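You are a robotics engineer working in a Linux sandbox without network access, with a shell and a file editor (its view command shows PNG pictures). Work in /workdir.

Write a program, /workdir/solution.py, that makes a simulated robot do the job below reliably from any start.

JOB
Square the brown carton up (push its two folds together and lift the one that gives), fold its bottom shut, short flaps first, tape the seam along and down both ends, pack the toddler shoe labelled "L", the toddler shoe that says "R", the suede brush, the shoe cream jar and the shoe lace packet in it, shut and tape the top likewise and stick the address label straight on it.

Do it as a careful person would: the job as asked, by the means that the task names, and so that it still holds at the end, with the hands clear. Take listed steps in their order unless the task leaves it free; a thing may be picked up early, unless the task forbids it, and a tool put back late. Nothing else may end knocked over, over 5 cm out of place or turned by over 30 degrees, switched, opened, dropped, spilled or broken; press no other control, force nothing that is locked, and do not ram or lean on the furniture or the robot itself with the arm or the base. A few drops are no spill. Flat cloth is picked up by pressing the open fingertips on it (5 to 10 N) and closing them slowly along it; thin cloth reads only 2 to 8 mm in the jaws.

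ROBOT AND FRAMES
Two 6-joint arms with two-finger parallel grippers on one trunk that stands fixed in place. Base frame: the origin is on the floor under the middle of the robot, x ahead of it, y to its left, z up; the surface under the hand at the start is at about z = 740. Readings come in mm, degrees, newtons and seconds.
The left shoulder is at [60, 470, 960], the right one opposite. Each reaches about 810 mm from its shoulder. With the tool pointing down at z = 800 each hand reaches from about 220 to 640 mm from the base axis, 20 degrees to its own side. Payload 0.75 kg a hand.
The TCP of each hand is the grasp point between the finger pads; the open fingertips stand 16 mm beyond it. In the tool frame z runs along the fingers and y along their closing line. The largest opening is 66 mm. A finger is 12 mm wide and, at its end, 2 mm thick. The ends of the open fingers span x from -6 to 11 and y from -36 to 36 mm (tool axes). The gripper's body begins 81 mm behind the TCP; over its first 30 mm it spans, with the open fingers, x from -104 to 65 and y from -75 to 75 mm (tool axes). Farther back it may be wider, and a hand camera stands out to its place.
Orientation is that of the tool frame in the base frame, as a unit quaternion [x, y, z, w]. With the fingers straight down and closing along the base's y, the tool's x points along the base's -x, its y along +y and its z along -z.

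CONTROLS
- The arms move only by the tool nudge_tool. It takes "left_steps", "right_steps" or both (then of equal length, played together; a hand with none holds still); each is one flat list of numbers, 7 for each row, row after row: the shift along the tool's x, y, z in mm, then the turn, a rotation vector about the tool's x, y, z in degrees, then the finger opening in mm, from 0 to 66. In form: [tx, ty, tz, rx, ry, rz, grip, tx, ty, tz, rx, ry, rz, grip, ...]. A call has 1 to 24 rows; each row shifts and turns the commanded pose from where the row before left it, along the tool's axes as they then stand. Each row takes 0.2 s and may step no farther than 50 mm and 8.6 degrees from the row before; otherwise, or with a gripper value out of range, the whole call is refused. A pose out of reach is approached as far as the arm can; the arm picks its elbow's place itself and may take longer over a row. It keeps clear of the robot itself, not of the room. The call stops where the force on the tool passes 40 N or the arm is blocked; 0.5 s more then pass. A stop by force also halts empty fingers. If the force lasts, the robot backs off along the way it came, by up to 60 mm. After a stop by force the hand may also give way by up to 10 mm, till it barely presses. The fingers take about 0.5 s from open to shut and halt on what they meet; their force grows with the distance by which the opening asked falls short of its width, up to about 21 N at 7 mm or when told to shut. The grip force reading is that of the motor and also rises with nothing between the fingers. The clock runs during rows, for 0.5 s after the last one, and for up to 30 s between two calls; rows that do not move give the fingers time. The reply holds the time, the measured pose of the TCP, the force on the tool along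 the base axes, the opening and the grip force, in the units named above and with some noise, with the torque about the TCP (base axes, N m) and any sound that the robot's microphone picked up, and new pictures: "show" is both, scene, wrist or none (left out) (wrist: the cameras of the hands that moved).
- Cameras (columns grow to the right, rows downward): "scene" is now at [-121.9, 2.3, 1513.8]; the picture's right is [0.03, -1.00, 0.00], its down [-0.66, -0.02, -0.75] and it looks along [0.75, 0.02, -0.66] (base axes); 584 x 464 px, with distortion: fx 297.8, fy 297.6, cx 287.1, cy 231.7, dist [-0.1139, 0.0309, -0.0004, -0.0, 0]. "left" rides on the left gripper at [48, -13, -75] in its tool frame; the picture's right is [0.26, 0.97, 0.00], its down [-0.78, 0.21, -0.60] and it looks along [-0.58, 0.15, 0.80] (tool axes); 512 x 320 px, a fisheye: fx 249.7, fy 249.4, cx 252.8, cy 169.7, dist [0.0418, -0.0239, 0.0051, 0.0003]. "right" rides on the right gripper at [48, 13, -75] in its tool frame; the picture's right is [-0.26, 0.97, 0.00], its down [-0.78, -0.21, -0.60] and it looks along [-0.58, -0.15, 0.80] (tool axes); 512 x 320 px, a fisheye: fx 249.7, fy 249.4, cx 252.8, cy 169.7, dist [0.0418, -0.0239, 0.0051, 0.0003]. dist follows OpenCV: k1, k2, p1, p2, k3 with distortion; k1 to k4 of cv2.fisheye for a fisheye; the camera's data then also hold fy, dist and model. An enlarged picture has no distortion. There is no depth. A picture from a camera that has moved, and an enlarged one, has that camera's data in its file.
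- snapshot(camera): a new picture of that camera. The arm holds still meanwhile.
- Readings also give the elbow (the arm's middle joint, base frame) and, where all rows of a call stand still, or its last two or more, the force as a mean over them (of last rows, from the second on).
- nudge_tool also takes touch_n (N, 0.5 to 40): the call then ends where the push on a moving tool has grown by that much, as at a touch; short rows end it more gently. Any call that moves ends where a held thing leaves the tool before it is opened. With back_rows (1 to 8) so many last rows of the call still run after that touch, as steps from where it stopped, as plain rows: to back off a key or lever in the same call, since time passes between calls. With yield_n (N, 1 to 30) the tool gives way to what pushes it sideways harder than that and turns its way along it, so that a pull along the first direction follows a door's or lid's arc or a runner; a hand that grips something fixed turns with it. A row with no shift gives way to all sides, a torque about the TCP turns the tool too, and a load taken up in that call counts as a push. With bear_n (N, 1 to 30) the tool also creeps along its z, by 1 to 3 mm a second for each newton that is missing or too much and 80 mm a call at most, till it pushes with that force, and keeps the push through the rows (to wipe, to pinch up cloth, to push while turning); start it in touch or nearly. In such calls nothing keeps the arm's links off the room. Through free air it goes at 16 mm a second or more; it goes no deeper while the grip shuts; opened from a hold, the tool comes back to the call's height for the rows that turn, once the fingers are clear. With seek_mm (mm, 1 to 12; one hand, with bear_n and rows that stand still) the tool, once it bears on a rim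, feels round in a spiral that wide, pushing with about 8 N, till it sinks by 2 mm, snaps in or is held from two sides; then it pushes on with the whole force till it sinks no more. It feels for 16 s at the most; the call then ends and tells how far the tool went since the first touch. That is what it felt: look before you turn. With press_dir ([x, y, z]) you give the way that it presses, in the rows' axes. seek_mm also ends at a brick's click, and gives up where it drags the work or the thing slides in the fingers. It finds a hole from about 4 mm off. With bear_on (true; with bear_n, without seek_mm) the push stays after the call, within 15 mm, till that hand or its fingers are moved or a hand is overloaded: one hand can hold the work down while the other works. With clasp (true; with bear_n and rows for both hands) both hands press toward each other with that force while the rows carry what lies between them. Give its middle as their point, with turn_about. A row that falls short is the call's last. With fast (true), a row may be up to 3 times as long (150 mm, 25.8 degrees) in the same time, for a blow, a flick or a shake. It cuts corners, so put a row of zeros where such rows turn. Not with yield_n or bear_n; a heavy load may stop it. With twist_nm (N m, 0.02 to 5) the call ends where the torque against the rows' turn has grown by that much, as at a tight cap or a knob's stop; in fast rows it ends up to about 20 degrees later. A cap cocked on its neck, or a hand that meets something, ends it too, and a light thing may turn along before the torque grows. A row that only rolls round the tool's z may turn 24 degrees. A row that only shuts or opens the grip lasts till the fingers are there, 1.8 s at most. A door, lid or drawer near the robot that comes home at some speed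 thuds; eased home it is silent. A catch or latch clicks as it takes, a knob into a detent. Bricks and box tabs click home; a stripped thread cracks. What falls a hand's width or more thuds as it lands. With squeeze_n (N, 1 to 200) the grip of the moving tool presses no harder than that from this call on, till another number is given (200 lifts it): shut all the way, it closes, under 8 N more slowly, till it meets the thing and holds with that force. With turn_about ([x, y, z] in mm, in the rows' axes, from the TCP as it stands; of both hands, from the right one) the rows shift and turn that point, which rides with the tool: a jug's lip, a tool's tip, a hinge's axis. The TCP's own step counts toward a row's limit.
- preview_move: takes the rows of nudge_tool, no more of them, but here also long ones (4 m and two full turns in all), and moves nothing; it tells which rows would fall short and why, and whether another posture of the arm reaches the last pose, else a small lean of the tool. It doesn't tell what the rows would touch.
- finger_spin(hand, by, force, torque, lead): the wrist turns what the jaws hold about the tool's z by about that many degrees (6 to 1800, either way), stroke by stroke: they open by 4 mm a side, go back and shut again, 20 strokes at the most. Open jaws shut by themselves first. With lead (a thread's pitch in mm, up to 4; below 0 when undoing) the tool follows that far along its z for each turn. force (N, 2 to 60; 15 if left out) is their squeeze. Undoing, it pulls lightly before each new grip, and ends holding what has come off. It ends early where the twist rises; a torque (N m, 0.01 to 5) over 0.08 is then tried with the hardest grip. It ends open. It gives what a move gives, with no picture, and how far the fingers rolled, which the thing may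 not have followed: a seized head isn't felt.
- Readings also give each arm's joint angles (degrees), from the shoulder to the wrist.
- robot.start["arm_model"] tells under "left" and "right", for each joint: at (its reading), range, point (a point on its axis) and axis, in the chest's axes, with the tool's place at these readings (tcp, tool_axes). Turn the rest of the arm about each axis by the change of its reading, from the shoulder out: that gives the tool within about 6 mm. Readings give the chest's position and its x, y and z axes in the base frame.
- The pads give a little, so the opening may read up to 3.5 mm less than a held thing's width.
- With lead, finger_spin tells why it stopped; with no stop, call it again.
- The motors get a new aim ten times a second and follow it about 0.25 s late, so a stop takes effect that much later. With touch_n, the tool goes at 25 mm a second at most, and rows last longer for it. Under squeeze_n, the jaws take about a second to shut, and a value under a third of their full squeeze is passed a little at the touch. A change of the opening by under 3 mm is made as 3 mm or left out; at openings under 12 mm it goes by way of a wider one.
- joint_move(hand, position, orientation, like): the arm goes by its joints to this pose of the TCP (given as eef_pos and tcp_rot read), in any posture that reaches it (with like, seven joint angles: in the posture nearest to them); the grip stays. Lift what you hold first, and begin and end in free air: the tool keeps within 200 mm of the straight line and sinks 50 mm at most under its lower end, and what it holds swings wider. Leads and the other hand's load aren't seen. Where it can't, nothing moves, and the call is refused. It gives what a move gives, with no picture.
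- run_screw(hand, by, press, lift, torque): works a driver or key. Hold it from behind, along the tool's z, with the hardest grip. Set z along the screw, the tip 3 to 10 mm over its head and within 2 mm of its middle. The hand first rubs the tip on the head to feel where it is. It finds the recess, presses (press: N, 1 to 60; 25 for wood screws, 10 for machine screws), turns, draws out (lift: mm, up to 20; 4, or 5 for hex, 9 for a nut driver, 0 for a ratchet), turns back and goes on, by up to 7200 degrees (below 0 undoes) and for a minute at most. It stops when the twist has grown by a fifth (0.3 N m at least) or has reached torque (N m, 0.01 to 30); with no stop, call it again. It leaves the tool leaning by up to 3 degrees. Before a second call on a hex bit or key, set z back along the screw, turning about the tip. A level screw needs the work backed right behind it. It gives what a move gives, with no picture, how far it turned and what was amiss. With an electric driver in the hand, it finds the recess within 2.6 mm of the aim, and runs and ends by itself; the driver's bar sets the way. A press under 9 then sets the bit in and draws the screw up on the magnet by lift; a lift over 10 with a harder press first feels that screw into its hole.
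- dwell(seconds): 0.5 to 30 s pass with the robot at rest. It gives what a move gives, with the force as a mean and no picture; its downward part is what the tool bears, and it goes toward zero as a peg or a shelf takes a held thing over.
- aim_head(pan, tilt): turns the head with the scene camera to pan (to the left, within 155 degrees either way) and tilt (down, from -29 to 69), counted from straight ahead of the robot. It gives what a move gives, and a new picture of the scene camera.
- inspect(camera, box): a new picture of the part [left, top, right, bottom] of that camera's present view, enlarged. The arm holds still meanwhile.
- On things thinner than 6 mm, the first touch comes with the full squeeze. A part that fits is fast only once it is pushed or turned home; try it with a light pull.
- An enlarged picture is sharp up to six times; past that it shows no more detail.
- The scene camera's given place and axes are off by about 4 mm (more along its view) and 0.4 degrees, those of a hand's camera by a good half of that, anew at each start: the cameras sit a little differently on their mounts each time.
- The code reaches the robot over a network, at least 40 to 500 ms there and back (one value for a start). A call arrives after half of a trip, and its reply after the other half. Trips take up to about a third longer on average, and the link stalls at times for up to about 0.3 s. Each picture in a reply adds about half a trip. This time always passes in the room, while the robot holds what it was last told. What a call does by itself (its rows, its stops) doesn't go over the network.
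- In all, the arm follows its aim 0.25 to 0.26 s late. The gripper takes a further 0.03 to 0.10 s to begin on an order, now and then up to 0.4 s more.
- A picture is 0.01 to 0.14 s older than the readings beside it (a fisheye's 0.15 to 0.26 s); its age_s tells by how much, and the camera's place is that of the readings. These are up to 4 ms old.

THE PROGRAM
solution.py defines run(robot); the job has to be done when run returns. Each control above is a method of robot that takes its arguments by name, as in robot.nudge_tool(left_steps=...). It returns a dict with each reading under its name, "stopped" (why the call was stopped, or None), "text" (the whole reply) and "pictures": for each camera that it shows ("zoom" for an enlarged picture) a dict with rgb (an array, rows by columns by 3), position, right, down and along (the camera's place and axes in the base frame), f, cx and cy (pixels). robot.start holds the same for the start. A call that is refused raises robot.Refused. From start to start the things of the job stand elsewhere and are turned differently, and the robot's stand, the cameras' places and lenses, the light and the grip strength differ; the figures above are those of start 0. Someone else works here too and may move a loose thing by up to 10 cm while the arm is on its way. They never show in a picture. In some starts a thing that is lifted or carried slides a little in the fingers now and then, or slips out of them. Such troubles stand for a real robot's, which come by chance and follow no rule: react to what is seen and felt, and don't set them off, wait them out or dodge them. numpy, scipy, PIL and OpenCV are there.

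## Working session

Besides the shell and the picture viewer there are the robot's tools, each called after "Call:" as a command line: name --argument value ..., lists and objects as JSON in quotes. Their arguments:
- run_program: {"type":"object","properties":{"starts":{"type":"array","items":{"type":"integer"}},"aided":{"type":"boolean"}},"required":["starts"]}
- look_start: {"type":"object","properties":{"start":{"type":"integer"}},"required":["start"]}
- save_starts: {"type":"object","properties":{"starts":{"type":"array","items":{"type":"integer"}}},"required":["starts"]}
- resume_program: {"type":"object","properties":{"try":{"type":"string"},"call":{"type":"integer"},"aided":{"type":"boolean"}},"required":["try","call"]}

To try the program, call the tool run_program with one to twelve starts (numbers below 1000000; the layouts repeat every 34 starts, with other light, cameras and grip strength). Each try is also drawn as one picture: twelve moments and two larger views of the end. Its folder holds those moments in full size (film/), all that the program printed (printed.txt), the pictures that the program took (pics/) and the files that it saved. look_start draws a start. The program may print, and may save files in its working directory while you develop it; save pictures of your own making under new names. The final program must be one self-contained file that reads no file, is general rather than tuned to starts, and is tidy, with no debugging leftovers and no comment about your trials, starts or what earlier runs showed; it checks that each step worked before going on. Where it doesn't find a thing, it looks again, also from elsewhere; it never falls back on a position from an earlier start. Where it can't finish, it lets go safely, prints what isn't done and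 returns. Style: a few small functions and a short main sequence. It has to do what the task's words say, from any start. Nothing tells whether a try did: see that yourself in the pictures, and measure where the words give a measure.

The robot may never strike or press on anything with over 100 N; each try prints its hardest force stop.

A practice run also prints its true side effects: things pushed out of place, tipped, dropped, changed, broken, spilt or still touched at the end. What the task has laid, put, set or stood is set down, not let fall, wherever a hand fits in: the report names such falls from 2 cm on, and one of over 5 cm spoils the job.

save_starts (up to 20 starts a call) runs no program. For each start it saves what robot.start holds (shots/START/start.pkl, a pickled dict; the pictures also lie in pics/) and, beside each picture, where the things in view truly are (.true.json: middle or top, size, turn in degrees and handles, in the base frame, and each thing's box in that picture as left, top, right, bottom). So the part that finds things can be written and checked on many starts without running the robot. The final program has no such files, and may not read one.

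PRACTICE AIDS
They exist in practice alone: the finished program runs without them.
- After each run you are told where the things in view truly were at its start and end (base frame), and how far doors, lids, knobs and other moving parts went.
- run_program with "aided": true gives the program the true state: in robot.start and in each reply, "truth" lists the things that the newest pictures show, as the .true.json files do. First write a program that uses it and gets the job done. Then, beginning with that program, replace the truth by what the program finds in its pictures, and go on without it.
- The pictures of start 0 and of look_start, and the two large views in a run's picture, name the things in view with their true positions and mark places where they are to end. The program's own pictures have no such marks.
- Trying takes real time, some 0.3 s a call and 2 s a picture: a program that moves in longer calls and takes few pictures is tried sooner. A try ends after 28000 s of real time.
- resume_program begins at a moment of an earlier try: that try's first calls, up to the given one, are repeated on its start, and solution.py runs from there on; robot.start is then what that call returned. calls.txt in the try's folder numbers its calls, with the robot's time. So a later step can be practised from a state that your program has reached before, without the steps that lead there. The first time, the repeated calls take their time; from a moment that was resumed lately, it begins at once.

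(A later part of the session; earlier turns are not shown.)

```bash
cd /workdir && cat src/a_kin.py src/b_rig.py
```

```text
"""Squares a flat carton up, shuts and tapes its bottom, packs it, shuts and tapes its top and labels it.

Lengths are in mm and angles in degrees; a pose is a 4 x 4 matrix in the base frame.
"""
from contextlib import suppress
from itertools import product

import cv2
import numpy as np
from scipy.ndimage import map_coordinates
from scipy.spatial.transform import Rotation


class Trouble(Exception):
    """A step did not go as it should."""


# ---------------------------------------------------------------- geometry

TABLE = 740.0
AHEAD, LEFT, UP = np.eye(3)


def vec(*a):
    return np.array(a, float)


def size(v):
    return float(np.linalg.norm(v))


def sin(degrees):
    return np.sin(np.radians(degrees))


def cos(degrees):
    return np.cos(np.radians(degrees))


def wrap(degrees, period=360):
    return (degrees + period / 2) % period - period / 2


def bearing(v):
    return np.degrees(np.arctan2(v[1], v[0]))


def from_rotvec(v):
    return cv2.Rodrigues(np.radians(np.asarray(v, float)))[0]


def rotvec(m):
    return Rotation.from_matrix(m).as_rotvec(degrees=True)


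def pose(p=(0, 0, 0), r=None):
    t = np.eye(4)
    t[:3, 3] = p
    if r is not None:
        t[:3, :3] = r
    return t


def move_by(x=0, y=0, z=0):
    return pose((x, y, z))


def turn(axis, degrees):
    return pose(r=from_rotvec(axis * degrees))


def spot(x, y, yaw, height=0):
    return pose((x, y, TABLE + height)) @ turn(UP, yaw)


def yaw_of(t):
    return bearing(t[:3, 0])


def inv(t):
    return pose(-t[:3, :3].T @ t[:3, 3], t[:3, :3].T)


def at(t, p):
    return np.asarray(p, float) @ t[:3, :3].T + t[:3, 3]


def shifted(t, d):
    return pose(t[:3, 3] + d, t[:3, :3])


def raised(t, d):
    return shifted(t, UP * d)


def back(t, d):
    return t @ move_by(z=-d)


def gap(a, b):
    return size(a[:3, 3] - b[:3, 3])


def twist(a, b):
    return rotvec(a[:3, :3].T @ b[:3, :3])


def blend(a, b, s):
    return pose(a[:3, 3] + s * (b[:3, 3] - a[:3, 3]), a[:3, :3] @ from_rotvec(s * twist(a, b)))


def densely(poses, n=3):
    return [blend(a, b, s) for a, b in zip(poses, poses[1:]) for s in np.arange(n) / n] + [poses[-1]]


def point(tip, az, el, roll=0):
    """The TCP pose with the fingertips at tip, pointing to azimuth az and el below the level.

    At roll 0 the fingers close level and the hand camera is underneath."""
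    return back(pose(tip) @ turn(UP, az) @ turn(LEFT, el + 90) @ turn(UP, roll), 16)


def box(frame, low, high):
    low, high = vec(*low), vec(*high)
    return frame @ pose((low + high) / 2), abs(high - low) / 2


def shell(low, high, step=28):
    """Points on the faces of a box."""
    grid = [np.linspace(a, b, 2 + int(abs(b - a) / step)) for a, b in zip(low, high)]
    points = np.array(list(product(*grid)))
    return points[((points == low) | (points == high)).any(1)]


def distance(points, boxes):
    """The least distance of any of the points from any of the boxes, below zero inside one."""
    frames, halves = map(np.array, zip(*boxes))
    d = np.abs((points - frames[:, None, :3, 3]) @ frames[:, :3, :3]) - halves[:, None]
    return float((np.linalg.norm(np.maximum(d, 0), axis=2) + np.minimum(d.max(2), 0)).min())


# ---------------------------------------------------------------- the arms' build

SIDE = {'left': 1, 'right': -1}
UPPER, FORE, HAND, BEND = 305.9, 300.0, 200.0, 11.31
LIMITS = np.array([[-175, -104, 2, -175, -105, -175], [175, 70, 178, 175, 126, 175]], float)
GRIPPER = [((-8, -42, -25), (8, 42, 16)), ((-22, -61, -81), (22, 61, -25)), ((-22, -75, -108), (22, 75, -81)),
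           ((20, -26, -100), (65, 26, -70)), ((-105, -23, -150), (-20, 23, -98)), ((-30, -32, -225), (30, 32, -108))]
GRIPPER_POINTS = np.vstack([shell(*part) for part in GRIPPER])
STAND = box(pose(), (-300, -620, 800), (195, 620, 833))
FIXTURES = [STAND, box(pose(), (-300, -2000, 600), (2000, 2000, TABLE)), box(pose(), (-280, -60, 800), (-90, 60, 1600))]


def shoulder(side):
    return vec(60, 470 * side, 960)


def arm_frames(side, q):
    """The frames after each joint, and the TCP last."""
    links = [pose(shoulder(side)), pose(), move_by(UPPER * sin(BEND), 0, UPPER * cos(BEND)), pose(), move_by(z=FORE), pose()]
    frames, t = [], pose()
    for link, axis, angle in zip(links, (-side * UP, LEFT, LEFT, -side * UP, LEFT, -side * UP), q):
        t = t @ link @ turn(axis, angle)
        frames.append(t)
    return frames + [t @ move_by(z=HAND)]


def arm_boxes(side, q):
    f = arm_frames(side, q)
    return [box(f[0], (-110, -80, -130), (80, 80, 40)), box(f[1], (-30, -35, 0), (85, 35, 320)),
            box(f[2], (-35, -45, -30), (35, 45, FORE))] + [box(f[6], *part) for part in GRIPPER]


def postures(side, t):
    """The joint angles (elbow up, wrist either way) that give the TCP pose t."""
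    w = t[:3, 3] - HAND * t[:3, 2] - shoulder(side)
    d = size(w)
    if not 100 < d < UPPER + FORE - 0.5:
        return []
    q1 = -side * bearing(w)
    q2 = bearing((w[2], size(w[:2]))) - np.degrees(np.arccos((UPPER ** 2 + d * d - FORE ** 2) / (2 * UPPER * d))) - BEND
    q3 = BEND + np.degrees(np.arccos((d * d - UPPER ** 2 - FORE ** 2) / (2 * UPPER * FORE)))
    m = (turn(UP, -side * q1) @ turn(LEFT, q2 + q3)).T @ t
    q5 = np.degrees(np.arccos(np.clip(m[2, 2], -1, 1)))
    return [vec(q1, q2, q3, -side * bearing(s * m[:2, 2]), s * q5, -side * bearing((-s * m[2, 0], s * m[2, 1]))) for s in (1, -1)]


def nearest(qs, near):
    return min((near + wrap(q - near) for q in qs), key=lambda q: np.abs(q - near).sum())


def joint_room(q):
    return float(np.min(np.minimum(q - LIMITS[0], LIMITS[1] - q)))


def tracks(side, path):
    """For each wrist posture: the least room to a limit or a singular posture along the path, and its joint angles."""
    choices = [postures(side, t) for t in path]
    found = []
    for q in choices[0] if all(choices) else []:
        track = np.array([q := nearest(qs, q) for qs in choices])
        jump = np.abs(np.diff(track, axis=0, prepend=track[:1])).max()
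        found.append((min(joint_room(track), track[:, 2].min() - 35, np.abs(track[:, 4]).min() - 5, 70 - jump), track))
    return found


def room(side, path):
    return max((r for r, _ in tracks(side, path)), default=-99)


# ---------------------------------------------------------------- moving the arms

class Arm:
    """One arm: what it reads, what it was told, and how its true pose differs from the reading."""

    def __init__(self, hand, reply):
        self.hand, self.side = hand, SIDE[hand]
        self.zero, self.shift, self.mount = np.zeros(6), np.zeros(3), pose()
        self.drag, self.trim = np.zeros(6), np.zeros(6)
        self.grip, self.burden, self.cargo = 66.0, np.zeros(4), np.zeros((0, 3))
        self.read(reply)
        self.rebase()

    def read(self, reply):
        self.raw = pose(reply[self.hand + '_eef_pos'], Rotation.from_quat(reply[self.hand + '_tcp_rot']).as_matrix())
        self.joints = np.delete(reply[self.hand + '_joint angles'], 2)
        self.width = reply[self.hand + '_gripper_width']

    def rebase(self):
        self.sent, self.aim, self.q = self.raw, self.tcp, self.joints.copy()

    def error(self, q):
        """What turns a pose as read at the joint angles q into the true one."""
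        return shifted(arm_frames(self.side, q + self.zero)[-1], self.shift) @ inv(arm_frames(self.side, q)[-1])

    @property
    def tcp(self):
        return self.error(self.joints) @ self.raw

    def solve(self, t):
        qs = [q - self.zero for q in postures(self.side, shifted(t, -self.shift))]
        if not qs or joint_room(nearest(qs, self.q)) < 0:
            raise Trouble(f'a place is out of reach of the {self.hand} arm')
        return nearest(qs, self.q)

    def lead(self, t):
        """The pose to ask for so that the soft joints, with their friction and load, come to rest at t."""
        q = self.solve(t)
        self.drag = np.clip(self.drag + (q - self.q) / 0.4, -1, 1)
        self.trim = self.trim * np.exp(-np.abs(q - self.q).max() / 15)
        self.q, self.aim = q, t
        f = arm_frames(self.side, q)
        hinges = [-self.side * f[i][:3, 2] if i in (0, 3, 5) else f[i][:3, 1] for i in range(6)]
        held = vec(*(h @ np.cross(at(f[6], self.burden[:3]) - x[:3, 3], -UP) for h, x in zip(hinges, f))) * self.burden[3] / 1000
        load = held[1] + sum(m * size(f[i][:2, 3] - f[0][:2, 3]) for i, m in ((2, 0.0085), (4, 0.0060), (6, 0.0045)))
        friction = vec(0.13, 0.58 + 0.09 * load, 0.42 + 0.15 * held[2], 0.05, 0.3, 0.15)
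        sag = vec(0, 0.28 + 0.18 * load, 0.25, 0, 0.05, 0) + held * vec(0, 0.06, 0.25, 1.2, 1.1, 5.5)
        return arm_frames(self.side, q - sag + friction * self.drag + self.trim)[-1]

    def rows_to(self, goal, n):
        rows = []
        for k in range(n, 0, -1):
            step = blend(self.sent, goal, 1 / k)
            rows.append([*(inv(self.sent) @ step)[:3, 3], *twist(self.sent, step), self.grip])
            self.sent = step
        return np.round(rows, 4).tolist()

    def clearance(self, q, blocks):
        f = arm_frames(self.side, q + self.zero)
        hand = at(f[6], np.vstack([GRIPPER_POINTS, self.cargo]))
        forearm = np.linspace(f[2][:3, 3], f[4][:3, 3], 7)
        return min(distance(hand, blocks + arm_boxes(self.side, q)[:2]), distance(forearm, blocks) - 45)


def route(arm, goal, blocks):
    """Joint angles to pass through, in straight lines of joint space, so that the arm keeps clear of the blocks."""
    reach = vec(9, 9, 7, 3, 4, 2)
    span = lambda a, b: size((a - b) * reach)
    ends = [(q, arm.clearance(q, blocks) - 4) for q in (arm.joints, goal)]

    def free(a, b):
        way = np.linspace(a, b, 2 + int(span(a, b) / 25))
        way = np.random.default_rng(0).permutation(way)
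        return all(arm.clearance(q, blocks) > min(35, *(c + 0.12 * span(q, e) for e, c in ends)) for q in way)

    if free(arm.joints, goal):
        return [goal]
    rng, trees = np.random.default_rng(1), ([[arm.joints]], [[goal]])
    for n in range(600):
        via = arm.joints + rng.uniform() * (goal - arm.joints) + rng.normal(0, 60 + n, 6) / reach
        via = np.clip(via, LIMITS[0] + 12, LIMITS[1] - vec(12, 12, 40, 12, 12, 12))
        ways = [min(tree, key=lambda way: span(way[-1], via)) + [via] for tree in trees]
        joined = [free(*way[-2:]) for way in ways]
        if all(joined):
            return ways[0][1:] + ways[1][-2::-1]
        for tree, way, ok in zip(trees, ways, joined):
            tree += [way] * ok
    raise Trouble(f'the {arm.hand} arm finds no free way')


class Rig:
    """The robot, with what is known of the things on the table."""

    def __init__(self, robot):
        self.robot = robot
        self.arms = {hand: Arm(hand, robot.start) for hand in SIDE}
        self.left, self.right = self.arms.values()
        self.blocks, self.heard = {}, []
        self.head_mount, self.overview = pose(), None

    def call(self, control, **args):
        try:
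            reply = getattr(self.robot, control)(**args)
        except self.robot.Refused as refusal:
            raise Trouble(f'{control} was refused: {refusal}')
        if 'left_eef_pos' in reply:
            for arm in self.arms.values():
                arm.read(reply)
        self.heard.append(str(reply.get('heard')))
        if reply.get('stopped'):
            for arm in self.arms.values():
                arm.rebase()
            raise Trouble(reply['stopped'])
        return reply

    def move(self, speed=150, spin=40, grip=None, rest=0, **paths):
        """Leads one hand or both through poses; grip is one opening or one for each hand."""
        paths = {self.arms[hand]: [p] if isinstance(p, np.ndarray) else p for hand, p in paths.items()}
        for arm in paths if grip is not None else []:
            arm.grip = grip[arm.hand] if isinstance(grip, dict) else grip
        steps = [[arm.aim for arm in paths]]
        for k in range(max(map(len, paths.values()))):
            legs = [(a, p[min(k, len(p) - 1)]) for a, p in zip(steps[-1], paths.values())]
            n = 1 + int(max(max(gap(a, b) / min(speed / 5, 35), size(twist(a, b)) / min(spin / 5, 6.5)) for a, b in legs) - 1e-6)
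            steps += [[blend(a, b, (i + 1) / n) for a, b in legs] for i in range(n)]
        rows = {arm.hand + '_steps': [] for arm in paths}
        try:
            for step in steps[1:] + steps[-1:] * rest:
                goals = {arm: arm.lead(t) for arm, t in zip(paths, step)}
                n = 1 + int(max(max(gap(arm.sent, t) / 48, size(twist(arm.sent, t)) / 8.4) for arm, t in goals.items()))
                for arm, t in goals.items():
                    rows[arm.hand + '_steps'] += arm.rows_to(t, n)
        except Trouble:
            for arm in paths:
                self.swing(arm.hand, arm.joints)
            raise
        for k in range(0, len(next(iter(rows.values()))), 24):
            self.call('nudge_tool', **{name: sum(r[k:k + 24], []) for name, r in rows.items()})

    def settle(self, *hands, tries=2):
        """Takes out what is left between aim and pose in free air."""
        for _ in range(tries):
            off = [arm for arm in map(self.arms.get, hands) if gap(arm.tcp, arm.aim) > 1.5]
            for arm in off:
                arm.trim = arm.trim + np.clip(0.9 * (arm.q - arm.solve(arm.tcp)), -2, 2)
            if off:
                self.move(rest=1, **{arm.hand: arm.aim for arm in off})

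    def jaws(self, hand, width):
        self.move(grip=width, rest=2, **{hand: self.arms[hand].aim})
        return self.arms[hand].width

    def swing(self, hand, q):
        arm = self.arms[hand]
        arm.q, arm.trim, arm.drag = q, np.zeros(6), np.sign(np.round(q - arm.joints))
        arm.sent = arm.lead(shifted(arm_frames(arm.side, q + arm.zero)[-1], arm.shift))
        self.call('joint_move', hand=hand, position=arm.sent[:3, 3].tolist(), like=np.insert(q, 2, 0).tolist(),
                  orientation=Rotation.from_matrix(arm.sent[:3, :3]).as_quat().tolist())

    def obstacles(self, hand):
        other = self.right if hand == 'left' else self.left
        return FIXTURES + sum(self.blocks.values(), []) + arm_boxes(other.side, other.joints + other.zero)

    def go(self, hand, path):
        """Takes the hand round all that is known to the start of the path, in the posture that suits the whole path."""
        arm = self.arms[hand]
        found = [(r, track[0] - arm.zero, track) for r, track in tracks(arm.side, [shifted(t, -arm.shift) for t in path])]
        if not found:
            raise Trouble(f'a place is out of reach of the {hand} arm')
        _, goal, _ = min(found, key=lambda f: np.abs(f[1] - arm.joints).max() + np.abs(f[2][:, 3]).mean() + 30 * max(0, 12 - f[0]))
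        start = arm.joints
        for via in route(arm, goal, self.obstacles(hand)):
            for q in straight_parts(arm.side, start, via):
                self.swing(hand, q)
            start = via

    def park(self, *hands):
        for hand in hands:
            self.go(hand, [point((300, 490 * SIDE[hand], 1060), 0, 80)])

    def snap(self, hand):
        arm = self.arms[hand]
        view = View(self.call('snapshot', camera=hand)['pictures'][hand])
        view.pose = arm.error(arm.joints) @ view.pose @ arm.mount
        return view

    def zoom(self, centre, half):
        """The scene camera's view of what lies within half of centre."""
        high, wide = self.overview.rgb.shape[:2]
        reach = min(half * self.overview.f[1] / size(centre - self.overview.pose[:3, 3]), high / 2 - 1) * vec(wide / high, 1)
        middle = np.clip(self.overview.project(centre)[0], reach, (wide, high) - reach)
        view = View(self.call('inspect', camera='scene', box=[int(v) for v in (*middle - reach, *middle + reach)])['pictures']['zoom'])
        view.pose = view.pose @ self.head_mount
        return view


def straight_parts(side, a, b):
    """Splits a joint move till the tool keeps near the straight line of each part, as joint_move demands."""
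    way = np.array([arm_frames(side, q)[-1][:3, 3] for q in np.linspace(a, b, 7)])
    if np.linalg.norm(way - np.linspace(way[0], way[-1], 7), axis=1).max() < 150 and way[:, 2].min() > way[[0, -1], 2].min() - 30:
        return [b]
    return straight_parts(side, a, (a + b) / 2) + straight_parts(side, (a + b) / 2, b)
```

```bash
cd /workdir && cat src/c_view.py src/d_cal.py src/e_things.py dev/hook.py dev/s1.py tools/mk.py tools/dry2.py tools/u.py tools/c3.py tools/c6.py
```

```text
# ---------------------------------------------------------------- pictures

class View:
    """A picture with its camera's model."""

    def __init__(self, picture):
        self.rgb = np.ascontiguousarray(picture['rgb'])
        self.f, self.c = vec(picture['f'], picture.get('fy', picture['f'])), vec(picture['cx'], picture['cy'])
        self.fisheye, self.dist = picture.get('model') == 'fisheye', vec(*picture.get('dist', np.zeros(5)))
        self.pose = pose(picture['position'], Rotation.from_matrix(np.c_[picture['right'], picture['down'], picture['along']]).as_matrix())
        self.hidden = np.zeros(self.rgb.shape[:2], np.uint8)

    def hide(self, points):
        """Marks what lies behind the hull of these points as not seen."""
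        points = points[at(inv(self.pose), points)[:, 2] > 5]
        if len(points) > 2:
            cv2.fillConvexPoly(self.hidden, cv2.convexHull(self.project(points).clip(-9999, 9999).astype(np.int32)), 1)

    def sample(self, image, pixels):
        """The image's values at these pixels; NaN where it shows nothing of the scene."""
        u, v = np.moveaxis(pixels, -1, 0)
        seen = map_coordinates(self.hidden, [v, u], order=0, cval=1) == 0
        return np.where(seen, map_coordinates(image, [v, u], order=1), np.nan)

    def project(self, points):
        p, k = at(inv(self.pose), np.atleast_2d(points)), self.dist
        if self.fisheye:
            r = np.hypot(p[:, 0], p[:, 1]) + 1e-9
            a = np.arctan2(r, p[:, 2])
            xy = p[:, :2] * (a * np.polyval([*k[3::-1], 1], np.minimum(a, 1.5) ** 2) / r)[:, None]
        else:
            x, y = (p[:, :2] / np.maximum(p[:, 2:], 1e-3)).T
            r2 = np.minimum(x * x + y * y, 4)
            g = np.polyval([k[4], k[1], k[0], 1], r2)
            xy = np.c_[x * g + 2 * k[2] * x * y + k[3] * (r2 + 2 * x * x), y * g + k[2] * (r2 + 2 * y * y) + 2 * k[3] * x * y]
        return xy * self.f + self.c

    def flat(self, image, frame, xs, ys):
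        """An image of this view as it falls on the xy plane of frame: rows follow xs and columns ys."""
        gx, gy = np.meshgrid(xs, ys, indexing='ij')
        u, v = self.project(at(frame, np.c_[gx.ravel(), gy.ravel(), np.zeros(gx.size)])).astype(np.float32).T
        return cv2.remap(image, u.reshape(gx.shape), v.reshape(gx.shape), cv2.INTER_LINEAR)

    def colour(self, hues, saturation, value):
        """Where the hue (-60 to 300) lies in that range and saturation and value (0 to 1) are at least those."""
        h, s, v = cv2.split(cv2.cvtColor(cv2.GaussianBlur(self.rgb, (0, 0), 0.7).astype(np.float32) / 255, cv2.COLOR_RGB2HSV))
        h = (h + 60) % 360 - 60
        return ((h >= hues[0]) & (h <= hues[1]) & (s >= saturation) & (v >= value)).astype(np.float32)


def likely_places(view, image, shape, window, yaws, step=4):
    """Poses within the window (x from, to, y from, to) where the image fills the shape's outline and not a ring round it, best first."""
    body = np.vstack(shape)
    level = move_by(z=TABLE + (body[:, 2].min() + body[:, 2].max()) / 2)
    eye = at(inv(level), view.pose[:3, 3]) - (np.mean(window[:2]), np.mean(window[2:]), 0)
    far = np.linalg.norm(body[:, :2], axis=1).max()
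    ring = max(3, int(far / 7 / step))
    n = int((far + np.ptp(body[:, 2])) / step) + ring
    xs, ys = (np.arange(low - n * step, high + n * step, step) for low, high in (window[:2], window[2:]))
    plan = view.flat(np.where(view.hidden, 0, image - 0.2).astype(np.float32), level, xs, ys)
    found = []
    for yaw in yaws:
        inside = np.zeros((2 * n + 1, 2 * n + 1), np.float32)
        for part in shape:
            rays = at(inv(level) @ spot(0, 0, yaw), part) - eye
            shadow = eye - rays * eye[2] / rays[:, 2:]
            cv2.fillConvexPoly(inside, cv2.convexHull((16 * (shadow[:, 1::-1] / step + n)).astype(np.int32)), 1, shift=4)
        round_it = cv2.dilate(inside, None, iterations=ring) - inside
        score = cv2.matchTemplate(plan, inside / inside.sum() - round_it / round_it.sum(), cv2.TM_CCORR)
        for _ in range(4):
            i, j = np.unravel_index(score.argmax(), score.shape)
            found.append((float(score[i, j]), spot(xs[i + n], ys[j + n], yaw)))
            cv2.circle(score, (int(j), int(i)), int(far / step), -1, -1)
    places = []
    for score, t in sorted(found, key=lambda f: -f[0]):
        if all(gap(t, other) > 0.7 * far for _, other in places):
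            places.append((score, t))
    return places


def find_edges(view, image, points, outer, reach, least):
    """Searches from the points toward the outer points and back, within reach mm, for where the image falls off most.

    Gives the pixels found, the directions across the edge, and which of the points have an edge."""
    pixels = view.project(points)
    across = view.project(outer[0]) - pixels
    along = view.project(outer[1]) - pixels
    normal = along[:, ::-1] * (1, -1) / np.linalg.norm(along, axis=1, keepdims=True)
    normal *= np.sign((normal * across).sum(1, keepdims=True))
    reach = np.maximum(reach * view.f[0] / np.linalg.norm(points - view.pose[:3, 3], axis=1), 1.5)[:, None]
    s = np.arange(-reach.max() - 2, reach.max() + 2.1, 0.5)
    profile = view.sample(image, pixels[:, None] + s[:, None] * normal[:, None])
    s, fall = s[2:-2], np.nan_to_num(profile[:, :-4] - profile[:, 4:])
    peak = (fall * np.clip(1 - 0.5 * (s / reach) ** 2, 0, None) * (abs(s) <= reach)).argmax(1)
    best = fall[np.arange(len(peak)), peak]
    weight = np.clip(fall - 0.6 * best[:, None], 0, None) * (abs(s - s[peak][:, None]) < 2.2) + 1e-9
    return pixels + normal * ((weight * s).sum(1) / weight.sum(1))[:, None], normal, best > least


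def misfit(view, points, edges):
    pixels, normal, found = edges
    return ((view.project(points) - pixels) * normal).sum(1)[found]


def improve(residual, z, noise, rounds=3):
    """Robust least squares from z on, for parameters that are scaled to be about 0 +- 1 beforehand."""
    for _ in range(rounds):
        r = residual(z)
        slope = np.array([(residual(z + 0.01 * d) - r) / 0.01 for d in np.eye(len(z))]).reshape(len(z), -1)
        weighted = slope / (noise ** 2 + 2 * r ** 2)
        z = z - np.linalg.solve(weighted @ slope.T + np.eye(len(z)), weighted @ r + z)
    return z


# ---------------------------------------------------------------- the flat carton, and what it tells of arms and cameras

CARD = (22, 48), 0.22, 0.3


def lens(side):
    """The hand camera in the tool frame."""
    return move_by(48, -13 * side, -75) @ turn(UP, 90 - 15 * side) @ turn(AHEAD, -36.7)


def hide_fingers(view, side, width):
    tool = view.pose @ inv(lens(side))
    for s in (1, -1):
        view.hide(at(tool, np.vstack([np.linspace((x * 9, s * (width / 2 + y * 5 - 3), 19), (x * 24, s * (width / 2 + y * 45 - 3), -75), 12)
                                      for x in (-1, 1) for y in (0, 1)])))


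def flat_edges():
    """Points on the upper flaps' edges of the flat carton, the way out at each, and which of them belong to its outline."""
    rows = []
    for s in (1, -1):
        rows += [(s * 136.9, y, s, 0, 1) for y in np.linspace(-280, -60, 12)]
        rows += [(s * x, y, 0, out, outline) for x in np.linspace(60, 120, 5)
                 for y, out, outline in ((-287.1, -1, 1), (117.5, 1, 1), (-52.8, 1, 0), (-47.2, -1, 0))]
    rows += [(129.5, y, 1, 0, 2) for y in np.linspace(-40, 110, 8)] + [(-129.5, y, -1, 0, 2) for y in np.linspace(-40, 110, 8)]
    x, y, dx, dy, outline = np.transpose(rows)
    return np.c_[x, y, np.interp(y, (-50, 120), (13.7, 7.7))], np.c_[dx, dy, 0 * x], outline


def match_flat(view, flat, reach):
    points, out, outline = flat_edges()
    outer = at(flat, points + out), at(flat, points + np.cross(UP, out))
    clear = at(flat, points)[:, 0] > (215 if view.fisheye else 255)
    if reach > 6:
        pixels, normal, found = find_edges(view, cv2.GaussianBlur(view.colour(*CARD), (0, 0), 1), at(flat, points), outer, reach, 0.4)
        return pixels, normal, found & clear & (outline > 0)
    pixels, normal, found = find_edges(view, cv2.GaussianBlur(view.rgb[..., 0] / 255, (0, 0), 0.6), at(flat, points), outer, reach, 0.07)
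    return pixels, normal, found & clear & (outline < 2)


def calibrate(rig, flat, shots):
    """Fits the joints' zeros, the cameras' mounts and the flat carton's pose to pictures of it: (arm or None, joints, view)."""
    spread = np.r_[np.tile(np.r_[[0.5] * 3, [2.5] * 3, [1.5] * 6, [0.2] * 3], 2), 3, 3, 4, [0.3] * 3, 30, 30, 5]
    given = [view.pose for _, _, view in shots]
    mount = lambda x: pose(x[:3], from_rotvec(x[3:]))
    home, points = vec(10, 0, 105, 0, 75, 0), flat_edges()[0]

    def apply(z):
        x = z * spread
        for arm, y in zip(rig.arms.values(), (x[:15], x[15:30])):
            arm.zero, arm.mount = y[:6], mount(y[9:])
            arm.shift = y[6:9] + (arm_frames(arm.side, home)[-1] - arm_frames(arm.side, home + y[:6])[-1])[:3, 3]
        rig.head_mount = mount(x[30:36])
        for (arm, joints, view), t in zip(shots, given):
            view.pose = arm.error(joints) @ t @ arm.mount if arm else t @ rig.head_mount
        return flat @ move_by(*x[36:38]) @ turn(UP, x[38])

    def residual(z):
        placed = at(apply(z), points)
        return np.concatenate([misfit(view, placed, e) for (_, _, view), e in zip(shots, edges)])

    z = np.zeros(len(spread))
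    for reach in (45, 25, 12, 5, 3, 2):
        edges = [match_flat(view, apply(z), reach) for _, _, view in shots]
        z = improve(residual, z, reach / 3)
    rig.debug = z * spread, residual(z), edges
    return apply(z)


# ---------------------------------------------------------------- finding the loose things

def prism(outline, *heights):
    return np.array([(x, y, z) for x, y in outline for z in heights], float)


def circle(x, y, r):
    return [(x + r * cos(a), y + r * sin(a)) for a in range(0, 360, 15)]


def oblong(length, width, x=0, y=0):
    return list(product((x - length / 2, x + length / 2), (y - width / 2, y + width / 2)))


SOLE = [(x, s * y) for x, y in ((-65, 4), (-60, 14), (-50, 20), (-35, 22), (25, 28), (45, 24), (58, 14), (65, 4)) for s in (1, -1)]
UPPER_OF_SHOE = [(x, s * y, z) for x, y, z in ((-62, 4, 43), (-55, 12, 43), (-35, 17, 41), (10, 12, 43), (38, 12, 32), (60, 6, 20)) for s in (1, -1)]
SHAPES = {'shoe': [np.vstack([prism(SOLE, 1, 12), UPPER_OF_SHOE])],
          'brush': [np.vstack([prism(oblong(94, 33), 14, 27), prism(oblong(86, 26), 4)])],
          'jar': [prism(circle(0, 0, 26), 1, 38)],
          'packet': [prism(oblong(75, 40), 0, 22)],
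          'gun': [prism(circle(37, 9, 55), 5, 52), prism(oblong(125, 19, -89.5, -17), 12, 45)],
          'label': [prism(oblong(114, 76), 75)]}


def stands_out(view, near):
    """How much each pixel differs from the grey table round that place: 0 for the table or a shadow, 1 for a thing."""
    rgb = cv2.GaussianBlur(view.rgb, (0, 0), 0.6).astype(np.float32) + 8
    round_it = view.project(np.c_[near[:2] + shell((-130, -130, 0), (130, 130, 0), 12)[:, :2], np.full(1058, TABLE)])
    samples = np.array([view.sample(rgb[..., c], round_it) for c in range(3)]).T
    samples = samples[np.isfinite(samples[:, 0])]
    if len(samples) < 20:
        return np.zeros(rgb.shape[:2], np.float32)
    vivid = np.ptp(samples, axis=1) / samples.max(1) + samples.max(1) / 400
    ratio = rgb / np.median(samples[vivid <= np.percentile(vivid, 40)], axis=0).astype(np.float32)
    return np.tanh(1.6 * np.ptp(ratio, axis=2) + 0.7 * np.clip(ratio.mean(2) - 1.5, 0, None))


def silhouette(view, points):
    """Points along the outline that this convex body shows, with the way out and the way along at each."""
    eye, middle = view.pose[:3, 3], points.mean(0)
    rays = at(inv(pose(eye, Rotation.align_vectors([middle - eye], [UP])[0].as_matrix())), points)
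    hull = points[cv2.convexHull((1000 * rays[:, :2] / rays[:, 2:]).astype(np.float32), returnPoints=False)[:, 0]]
    rows = [(a + (b - a) * s, (b - a) / size(b - a)) for a, b in zip(hull, np.roll(hull, -1, 0))
            for n in [1 + int(size(b - a) / 7)] for s in (np.arange(n) + 0.5) / n]
    on, along = np.array(rows).transpose(1, 0, 2)
    return on, (on + 0.05 * (on - middle), on + along)


def fit_shape(view, image, shape, guess, reaches=(12, 7, 4, 3), least=0.18):
    """The pose near the guess at which the shape's outline lies on the image's edges, and the share of it that does."""
    placed = lambda z: guess @ move_by(*z[:2] * 25) @ turn(UP, z[2] * 15)
    z = np.zeros(3)
    for reach in reaches:
        outlines = [silhouette(view, at(placed(z), part)) for part in shape]
        edges = [find_edges(view, image, on, outer, reach, least) for on, outer in outlines]
        own = [at(inv(placed(z)), on) for on, _ in outlines]
        residual = lambda z: np.concatenate([misfit(view, at(placed(z), p), e) for p, e in zip(own, edges)])
        scale = view.f[0] / gap(view.pose, guess)
        z = improve(residual, z, scale * reach / 2.5, rounds=2)
    seen = sum(np.isfinite(view.sample(image, view.project(on))).sum() for on, _ in outlines)
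    return placed(z), (np.abs(residual(z)) < 2.5 * scale).sum() / max(seen, 0.6 * sum(map(len, own)))


def likeness(view, kind, near):
    """How much each pixel looks like a part of that kind of thing, and an image whose edges are its outline."""
    if kind == 'label':
        white, scale = cv2.GaussianBlur(view.rgb.min(2).astype(np.float32) / 255, (0, 0), 0.6), view.f[0] / size(near - view.pose[:3, 3])
        plain = cv2.morphologyEx(white, cv2.MORPH_CLOSE, np.ones((1 + 2 * int(4 * scale),) * 2))
        return np.tanh((plain - cv2.GaussianBlur(plain, (0, 0), 14 * scale)) / 0.03) * np.clip(2 * plain, 0, 1), 5 * plain
    apart = stands_out(view, near)
    red, teal = view.colour((-30, 17), 0.25, 0.1), view.colour((120, 220), 0.2, 0.1)
    if kind == 'gun':
        return np.maximum(view.colour((-30, 45), 0.25, 0.2), 0.6 * apart), apart + view.rgb[..., 0] / 255
    return {'jar': teal, 'packet': red}.get(kind, apart * (1 - red) * (1 - teal)), apart


def heel_dark(view, shoe):
    """How much darker a shoe is over its opening than at the like place toward its toe."""
    grey = view.rgb.mean(2)
    shade = lambda s: np.nanmean(np.r_[128, view.sample(grey, view.project(at(shoe, shell((s * -42, -5, 39), (s * -16, 5, 40), 4))))])
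    return (shade(-1) - shade(1)) / (shade(-1) + shade(1))


def find(view, kind, window):
    """The poses of things of that kind in the window, the surest first."""
    like, edges = likeness(view, kind, vec(np.mean(window[:2]), np.mean(window[2:]), TABLE))
    yaws = {'jar': [0], 'gun': range(-48, 49, 6), 'label': range(-60, 61, 6)}.get(kind, range(0, 360 if kind == 'shoe' else 180, 12))
    found = []
    for fill, guess in likely_places(view, like, SHAPES[kind], window, yaws)[:5]:
        guesses = [guess, guess @ turn(UP, 180)] if kind == 'shoe' else [guess]
        fits = [fit_shape(view, edges, SHAPES[kind], g) for g in guesses]
        place, share = max(fits, key=lambda f: heel_dark(view, f[0]))
        sure = fill * share * (np.clip(2 * heel_dark(view, place), 0, 1) if kind == 'shoe' else 1)
        LOG.append((kind, fill, share, sure, place))
        if sure > SURE[kind]:
            found.append((sure, place))
    return [place for _, place in sorted(found, key=lambda f: -f[0])]


def find_placard(view):
    """The foot of the leaflet that stands at the back of the table."""
    foot = [prism([(0, -215), (0, 215), (130, 250), (130, -250)], 0)]
    return likely_places(view, stands_out(view, vec(600, 0, TABLE)), foot, (560, 860, -200, 260), range(-20, 21, 2), 5)[0][1]
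LOG = []
SURE = dict.fromkeys(SHAPES, 0.1)


# ================================================================ DEV HOOK
import pickle, time, traceback, sys
np.set_printoptions(precision=1, suppress=True, linewidth=220)
T0 = time.time()


def log(*a):
    with open('log.txt', 'a') as f:
        print(*a, file=f)


class Spy:
    def __init__(s, robot, calls):
        s.robot, s.start, s.Refused, s.calls, s.trace, s.last, s.seen = robot, robot.start, robot.Refused, calls, [], robot.start, robot.start.get('truth', [])

    def __getattr__(s, name):
        def f(**kw):
            try:
                r = getattr(s.robot, name)(**kw)
            except s.Refused as e:
                log('   REFUSED', name, e); raise
            s.calls += 1; s.reply = r
            if 'left_eef_pos' in r: s.last = r
            if r.get('truth'): s.seen = r['truth']
            fr = [x.name for x in traceback.extract_stack()[:-1] if x.name not in ('call', '<module>', 'run', 'dev_run', '<lambda>')][-4:]
            s.trace.append(dict(n=s.calls, name=name, at=fr, kw=kw if name == 'inspect' or name == 'snapshot' else None, aim={h: a.aim for h, a in G.arms.items()}, q={h: a.q for h, a in G.arms.items()},
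                                r={k: v for k, v in r.items() if k not in ('pictures',)}, pics={c: {k: v for k, v in p.items() if k != 'rgb'} for c, p in (r.get('pictures') or {}).items()}))
            if r.get('stopped'): log(f'   #{s.calls} STOP', fr, r['stopped'][:150])
            return r
        return f


def truth(word, exact=False):
    return [t for t in G.robot.seen if (word == t['name'] if exact else word in t['name'])]


def say(hand, tag=''):
    a = G.arms[hand]; t = a.tcp
    log(f'  #{G.robot.calls} {tag} {hand[0]}', np.round(t[:3, 3]).astype(int), 'off', t[:3, 3] - a.aim[:3, 3], 'dq', a.joints - a.q, 'w', a.width, 'q', np.round(a.joints).astype(int))


def flaps(tag=''):
    def one(t):
        n = t['name'][13:].replace(' flap', '').replace('back', 'K').replace('front', 'F').replace('left', 'L').replace('right', 'R').replace(' bottom', 'b').replace(' top', 't').replace(' wall', 'w')
        return f"{n}={t['now']:.0f}" if 'now' in t else f"{n}{[int(x) for x in t.get('centre', t.get('top'))]} y{t['yaw']:.0f} t{t.get('tilt')}"
    log('     T', tag, ' '.join(sorted(one(t) for t in truth('carton') if not (abs(t.get('now', 9)) < 1 and 'top' in t['name']))))


STATES = {}


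def mark(name):
    G.call('dwell', seconds=0.5) if 'left_eef_pos' not in getattr(G.robot, 'reply', G.robot.start) else 0
    def plain(o):
        if type(o).__name__ in CLASSES: return ('__obj__', type(o).__name__, plain(o.__dict__))
        if isinstance(o, dict): return {k: plain(v) for k, v in o.items() if k not in ('robot', 'left', 'right') or isinstance(v, Arm) and 'blocks' not in o}
        if isinstance(o, np.ndarray) and o.size > 20000: return ('__zeros__', o.shape)
        return o
    STATES[name] = (G.robot.calls, pickle.dumps(plain(G.__dict__)))
    pickle.dump(STATES, open('states.pkl', 'wb'))
    log('==', name, 'call', G.robot.calls, 't', G.robot.last['time_s'], 'real %d cpu %d' % (time.time() - T0, time.process_time()))


CLASSES = ('Arm', 'View', 'Carton')


def revive(o):
    if isinstance(o, tuple) and o and isinstance(o[0], str) and o[0] == '__obj__':
        x = object.__new__(globals()[o[1]]); x.__dict__.update(revive(o[2])); return x
    if isinstance(o, tuple) and o and isinstance(o[0], str) and o[0] == '__zeros__': return np.zeros(o[1], np.uint8)
    return {k: revive(v) for k, v in o.items()} if isinstance(o, dict) else o


def run(robot):
    global G
    G = Rig(Spy(robot, STATE[0] if STATE else 0))
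    if STATE:
        G.__dict__.update(revive(pickle.loads(STATE[1]))); G.left, G.right = G.arms.values()
    try:
        dev_main(G)
    except Exception as e:
        log('FAIL', repr(e), [(f.name, f.lineno) for f in traceback.extract_tb(e.__traceback__)][1:])
    finally:
        try: mark('end')
        finally: pickle.dump(G.robot.trace, open('trace.pkl', 'wb'))
def lens(side):
    """The hand camera in the tool frame."""
    return pose((48, -13 * side, -75)) @ turn(UP, 90 - 15 * side) @ turn(AHEAD, -36.7)
def looking(side, target, far, az, el, roll):
    t = point((0, 0, 0), az, el, roll); c = t @ lens(side)
    return shifted(t, target - at(c, (0, -0.2 * far, far)))
CAL = [(0, 88, 0), (-30, 70, 70), (10, 52, 140), (30, 70, -70), (-10, 52, -140)]
def item_pose(t): return spot(*t['centre'][:2], t['yaw'])
def dev_main(g):
    g.park('left', 'right')
    g.overview = View(g.call('aim_head', pan=0, tilt=52)['pictures']['scene'])
    T = g.robot.seen; pickle.dump(T, open('truth.pkl', 'wb'))
    sc, M = best_rectangle(g.overview, g.overview.colour((22, 48), .22, .35), 12, 270, 405, np.arange(100, 760, 5.), np.arange(-400, 520, 5.), range(-24, 33, 3))
    for y in (0, 400, -400): g.zoom(at(M, (0, 0, 10)) if y == 0 else vec(500, y, 760), 230)
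    g.blocks['low'] = [box(pose(), (200, -700, 700), (900, 700, 800))]
    for hand, side in SIDE.items():
        for az, el, roll in CAL:
            target = at(M, (0, 40 * side, 12))
            t = looking(side, target, 240, bearing(target - shoulder(side)) + az * side, el, roll * side)
            try:
                g.go(hand, [t]); g.snap(hand); say(hand)
            except Trouble as e: log('trouble', e)
        for t in T:
            if (t['name'] in ('toddler shoe', 'suede brush', 'shoe cream jar', 'shoe lace packet') and side > 0) or (t['name'] in ('red tape gun', 'address label') and side < 0):
                c = vec(*t['centre']); far = 210 if 'gun' in t['name'] else 170
                for az, el, roll in ((0, 55, 150), (0, 40, 150)) if side < 0 else ((0, 88, 0), (0, 70, 90), (0, 50, 150), (0, 30, 150)):
                    P = looking(side, c, far, bearing(c - shoulder(side)) + az * side, el, roll * side)
                    if room(side, [P]) > 5 and P[2, 3] > 820:
                        g.go(hand, [P]); g.snap(hand); say(hand, t['name']); break
        g.park(hand)
"""mk.py exp.py [run[_start] mark]: build solution.py from src/ + dev/hook.py + experiment; mk.py final: src/ alone"""
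import sys,pickle,glob,os
src=''.join(open(p).read() for p in sorted(glob.glob('/workdir/src/*.py')))
if sys.argv[1]!='final':
    st=None; name=None
    if len(sys.argv)>2:
        r=sys.argv[2].split('_'); d=glob.glob('/workdir/runs/%03d_%s'%(int(r[0]),'start'+r[1] if len(r)>1 else '*'))[0]
        name=sys.argv[3]; st=pickle.load(open(d+'/states.pkl','rb'))[name]; print(os.path.basename(d),'call',st[0])
    src+=open('/workdir/dev/hook.py').read()+'\n'+''.join(open('/workdir/dev/'+p).read() for p in sys.argv[1].split(','))+'\nFROM = %r\nSTATE = %r\n'%(name,st)
compile(src,'s','exec')
open('/workdir/solution.py','w').write(src)
"""dry2.py start: run solution.py on a purely kinematic robot"""
import sys,os,runpy,tempfile,copy
exec(open('/workdir/tools/u.py').read())
class Fake:
    class Refused(Exception): pass
    def __init__(s,start,truth):
        s.start=start; s.r=copy.deepcopy({k:v for k,v in start.items() if k!='pictures'}); s.pics=start['pictures']; s.r['truth']=truth; s.start['truth']=truth
        s.T={h:pose(start[h+'_eef_pos'],Rotation.from_quat(start[h+'_tcp_rot']).as_matrix()) for h in SIDE}
    def set(s,h,T,near=None):
        near=np.delete(s.r[h+'_joint angles'] if near is None else near,2)
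        qs=postures(SIDE[h],T); s.T[h]=T
        if not qs: print('UNREACHABLE',h,T[:3,3]); return
        q=nearest(qs,near)
        if np.abs(q-near).max()>25: print('JUMP',h,near,q)
        s.r[h+'_joint angles']=list(np.insert(q,2,0)); s.r[h+'_eef_pos']=list(T[:3,3]); s.r[h+'_tcp_rot']=list(Rotation.from_matrix(T[:3,:3]).as_quat())
    def out(s,**k):
        s.r['stopped']=None; s.r['text']=''
        return dict(s.r,pictures=dict(s.pics,zoom=s.pics['scene']))
    def nudge_tool(s,**k):
        R={h:np.reshape(k.get(h+'_steps',[]),(-1,7)) for h in SIDE}
        for i in range(max(map(len,R.values()))):
            for h in SIDE:
                if len(R[h]):
                    r=R[h][i]; assert size(r[:3])<=50 and size(r[3:6])<=8.6,('ROW',h,r)
                    s.set(h,s.T[h]@pose(r[:3],from_rotvec(r[3:6]))); s.r[h+'_gripper_width']=r[6]
            s.r['time_s']+=.2; s.each()
        s.r['time_s']+=.5
        return s.out()
    def each(s): pass
    def joint_move(s,hand,position,orientation,like):
        s.set(hand,pose(position,Rotation.from_quat(orientation).as_matrix()),like); s.r['time_s']+=3; return s.out()
    def __getattr__(s,n): return lambda **k: s.out()
if __name__=='__main__':
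  for st in sys.argv[1:]:
    ns=runpy.run_path('/workdir/solution.py')
    os.chdir(tempfile.mkdtemp())
    ns['run'](Fake(pickle.load(open(f'/workdir/shots/{st}/start.pkl','rb')),list(things(st).values())))
    print(open('log.txt').read())
"""helpers for the src/ generation"""
import sys,json,pickle,glob,os,time
from PIL import Image
exec(compile(''.join(open(p).read() for p in sorted(glob.glob('/workdir/src/*.py'))),'src','exec'))
np.set_printoptions(precision=1,suppress=True,linewidth=200)
def load(path):
    path=path.replace('.png','').replace('.json','')
    d=json.load(open(path+'.json')); d['rgb']=np.array(Image.open(path+'.png').convert('RGB'))
    return View(d)
def save(a,n='a'): Image.fromarray(a).save(f'/workdir/v/{n}.png')
def rdir(n,s=None): return glob.glob('/workdir/runs/%03d_%s'%(n,'*' if s is None else f'start{s}'))[0]
def rdirs(n): return sorted(glob.glob('/workdir/runs/%03d_*'%n),key=lambda d:int(d.split('start')[1]))
def trace(d): return pickle.load(open(d+'/trace.pkl','rb'))
def shots(d):
    """(trace entry, camera, View) for each picture of a run"""
    fs=[f for f in sorted(glob.glob(d+'/pics/*.png'),key=lambda f:int(os.path.basename(f).split('_')[0])) if '/000_' not in f]
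    es=[(t,c) for t in trace(d) for c in t['pics']]
    return [(t,c,f) for (t,c),f in zip(es,fs[len(fs)-len(es):])]
def tile(I,c,scale=1):
    I=[cv2.resize(i,None,fx=scale,fy=scale,interpolation=cv2.INTER_AREA) for i in I]
    h=max(i.shape[0] for i in I); w=max(i.shape[1] for i in I)
    I=[np.pad(i,((0,h-i.shape[0]),(0,w-i.shape[1]),(0,0))) for i in I]; I+=[I[0]*0]*(-len(I)%c)
    return np.vstack([np.hstack(I[i:i+c]) for i in range(0,len(I),c)])
def text(im,s,k=.6): return cv2.putText(np.ascontiguousarray(im),str(s),(4,int(26*k)),0,k,(0,255,0),2 if k>.5 else 1)
def things(s):
    out={}
    for c in ('scene','left','right'):
        for t in json.load(open(f'/workdir/shots/{s}/pics/000_{c}.true.json'))['things']:
            n=t['name']
            if n=='toddler shoe' and n in out and out[n]['centre']!=t['centre']: n='toddler shoe2'
            out.setdefault(n,t)
    return out
exec(open('/workdir/tools/c1.py').read().split("if __name__")[0])
R=pickle.load(open('/workdir/v/cal66.pkl','rb'))
def data():
    for d,r in R.items():
        rig,S=rebuild(d); T=pickle.load(open(d+'/truth.pkl','rb')); V=[]
        sh=shots(d)
        for (a,j,v),(h,P),tag,(t,c,f) in zip(S,r['views'],r['tags'],sh):
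            v.pose=P; v.tag=tag; v.truth=t['r'].get('truth',[]); V.append(v)
        yield d,r['F'],V,T
def ipose(t): return spot(*t['centre'][:2],t['yaw'])
def aimed(v,name):
    c=[t for t in v.truth if t['name']==name]
    return min(c,key=lambda t:size(v.project(vec(*t['centre']))[0]-(253,120))) if c else None
exec(open('/workdir/tools/c3.py').read())
N={'gun':'red tape gun','label':'address label','shoe':'toddler shoe','brush':'suede brush','jar':'shoe cream jar','packet':'shoe lace packet'}
from collections import defaultdict
A=defaultdict(list); I=[]; J=[]; Z=len(sys.argv)>1
for d,F,V,T in data():
    T=T+[t for v in V for t in v.truth if t['name']=='red tape gun'][:1]+[t for t in things(d.split('start')[1]).values() if t['name']=='red tape gun']
    for v in V[:4]: v.hide(at(F,prism(oblong(274,410,0,-85),0,14)))
    B=find_placard(V[0]); print(d[-7:],'placard',B[:2,3],round(yaw_of(B)),end='; ')
    for v in V[:4]: v.hide(at(B,shell((10,-205,10),(60,205,290),300)))
    for k,name in N.items():
        v=V[0] if not Z else V[3] if k in('gun','label') else V[2]
        LOG.clear(); t0=time.time()
        P=find(v,k,(300,700,-650,-100) if k in('gun','label') else (250,850,0,650))[:1+(k=='shoe')]
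        ts=[ipose(t)@turn(UP,90*(k=='label')) for t in T if t['name']==name][:1+(k=='shoe')]
        for _,fill,share,hd,p in LOG: A[k,bool(min(gap(p,t) for t in ts)<20)].append((fill,share,hd))
        for t in ts:
            e=min(P,key=lambda p:gap(p,t)) if P else None
            if e is None or gap(e,t)>10 or (k!='jar' and abs(wrap(yaw_of(e)-yaw_of(t),360 if k=='shoe' else 180))>7):
                print(d[-7:],k,t[:2,3],'MISS' if e is None else ((e-t)[:2,3],round(wrap(yaw_of(e)-yaw_of(t)))),[('%.2f %.2f'%l[1:3],int(gap(l[4],t))) for l in LOG])
                u=v.project(t[:3,3]+UP*20)[0].astype(int); r=70 if Z else 28; c=lambda im:cv2.resize(cv2.getRectSubPix(im,(2*r,2*r),(float(u[0]),float(u[1]))),(140,140))
                J.append(np.vstack([c(v.rgb),c(cv2.cvtColor((likeness(v,k,t[:3,3])[0]*255).clip(0,255).astype(np.uint8),cv2.COLOR_GRAY2RGB))]))
        for p in P:
            for part in SHAPES[k]: v.hide(at(p,part))
    im=V[0].rgb.copy(); im[V[0].hidden>0]//=2
    I.append(text(V[0].flat(im,move_by(z=740),np.arange(1000,400,-4.),np.arange(700,-700,-4.)),d[-2:]))
np.set_printoptions(precision=2)
for k in sorted(A): a=np.array(A[k]); print(k,len(a),a.min(0),np.median(a,0),a.max(0))
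save(tile(I,3),'b'); save(tile(J,8))
```

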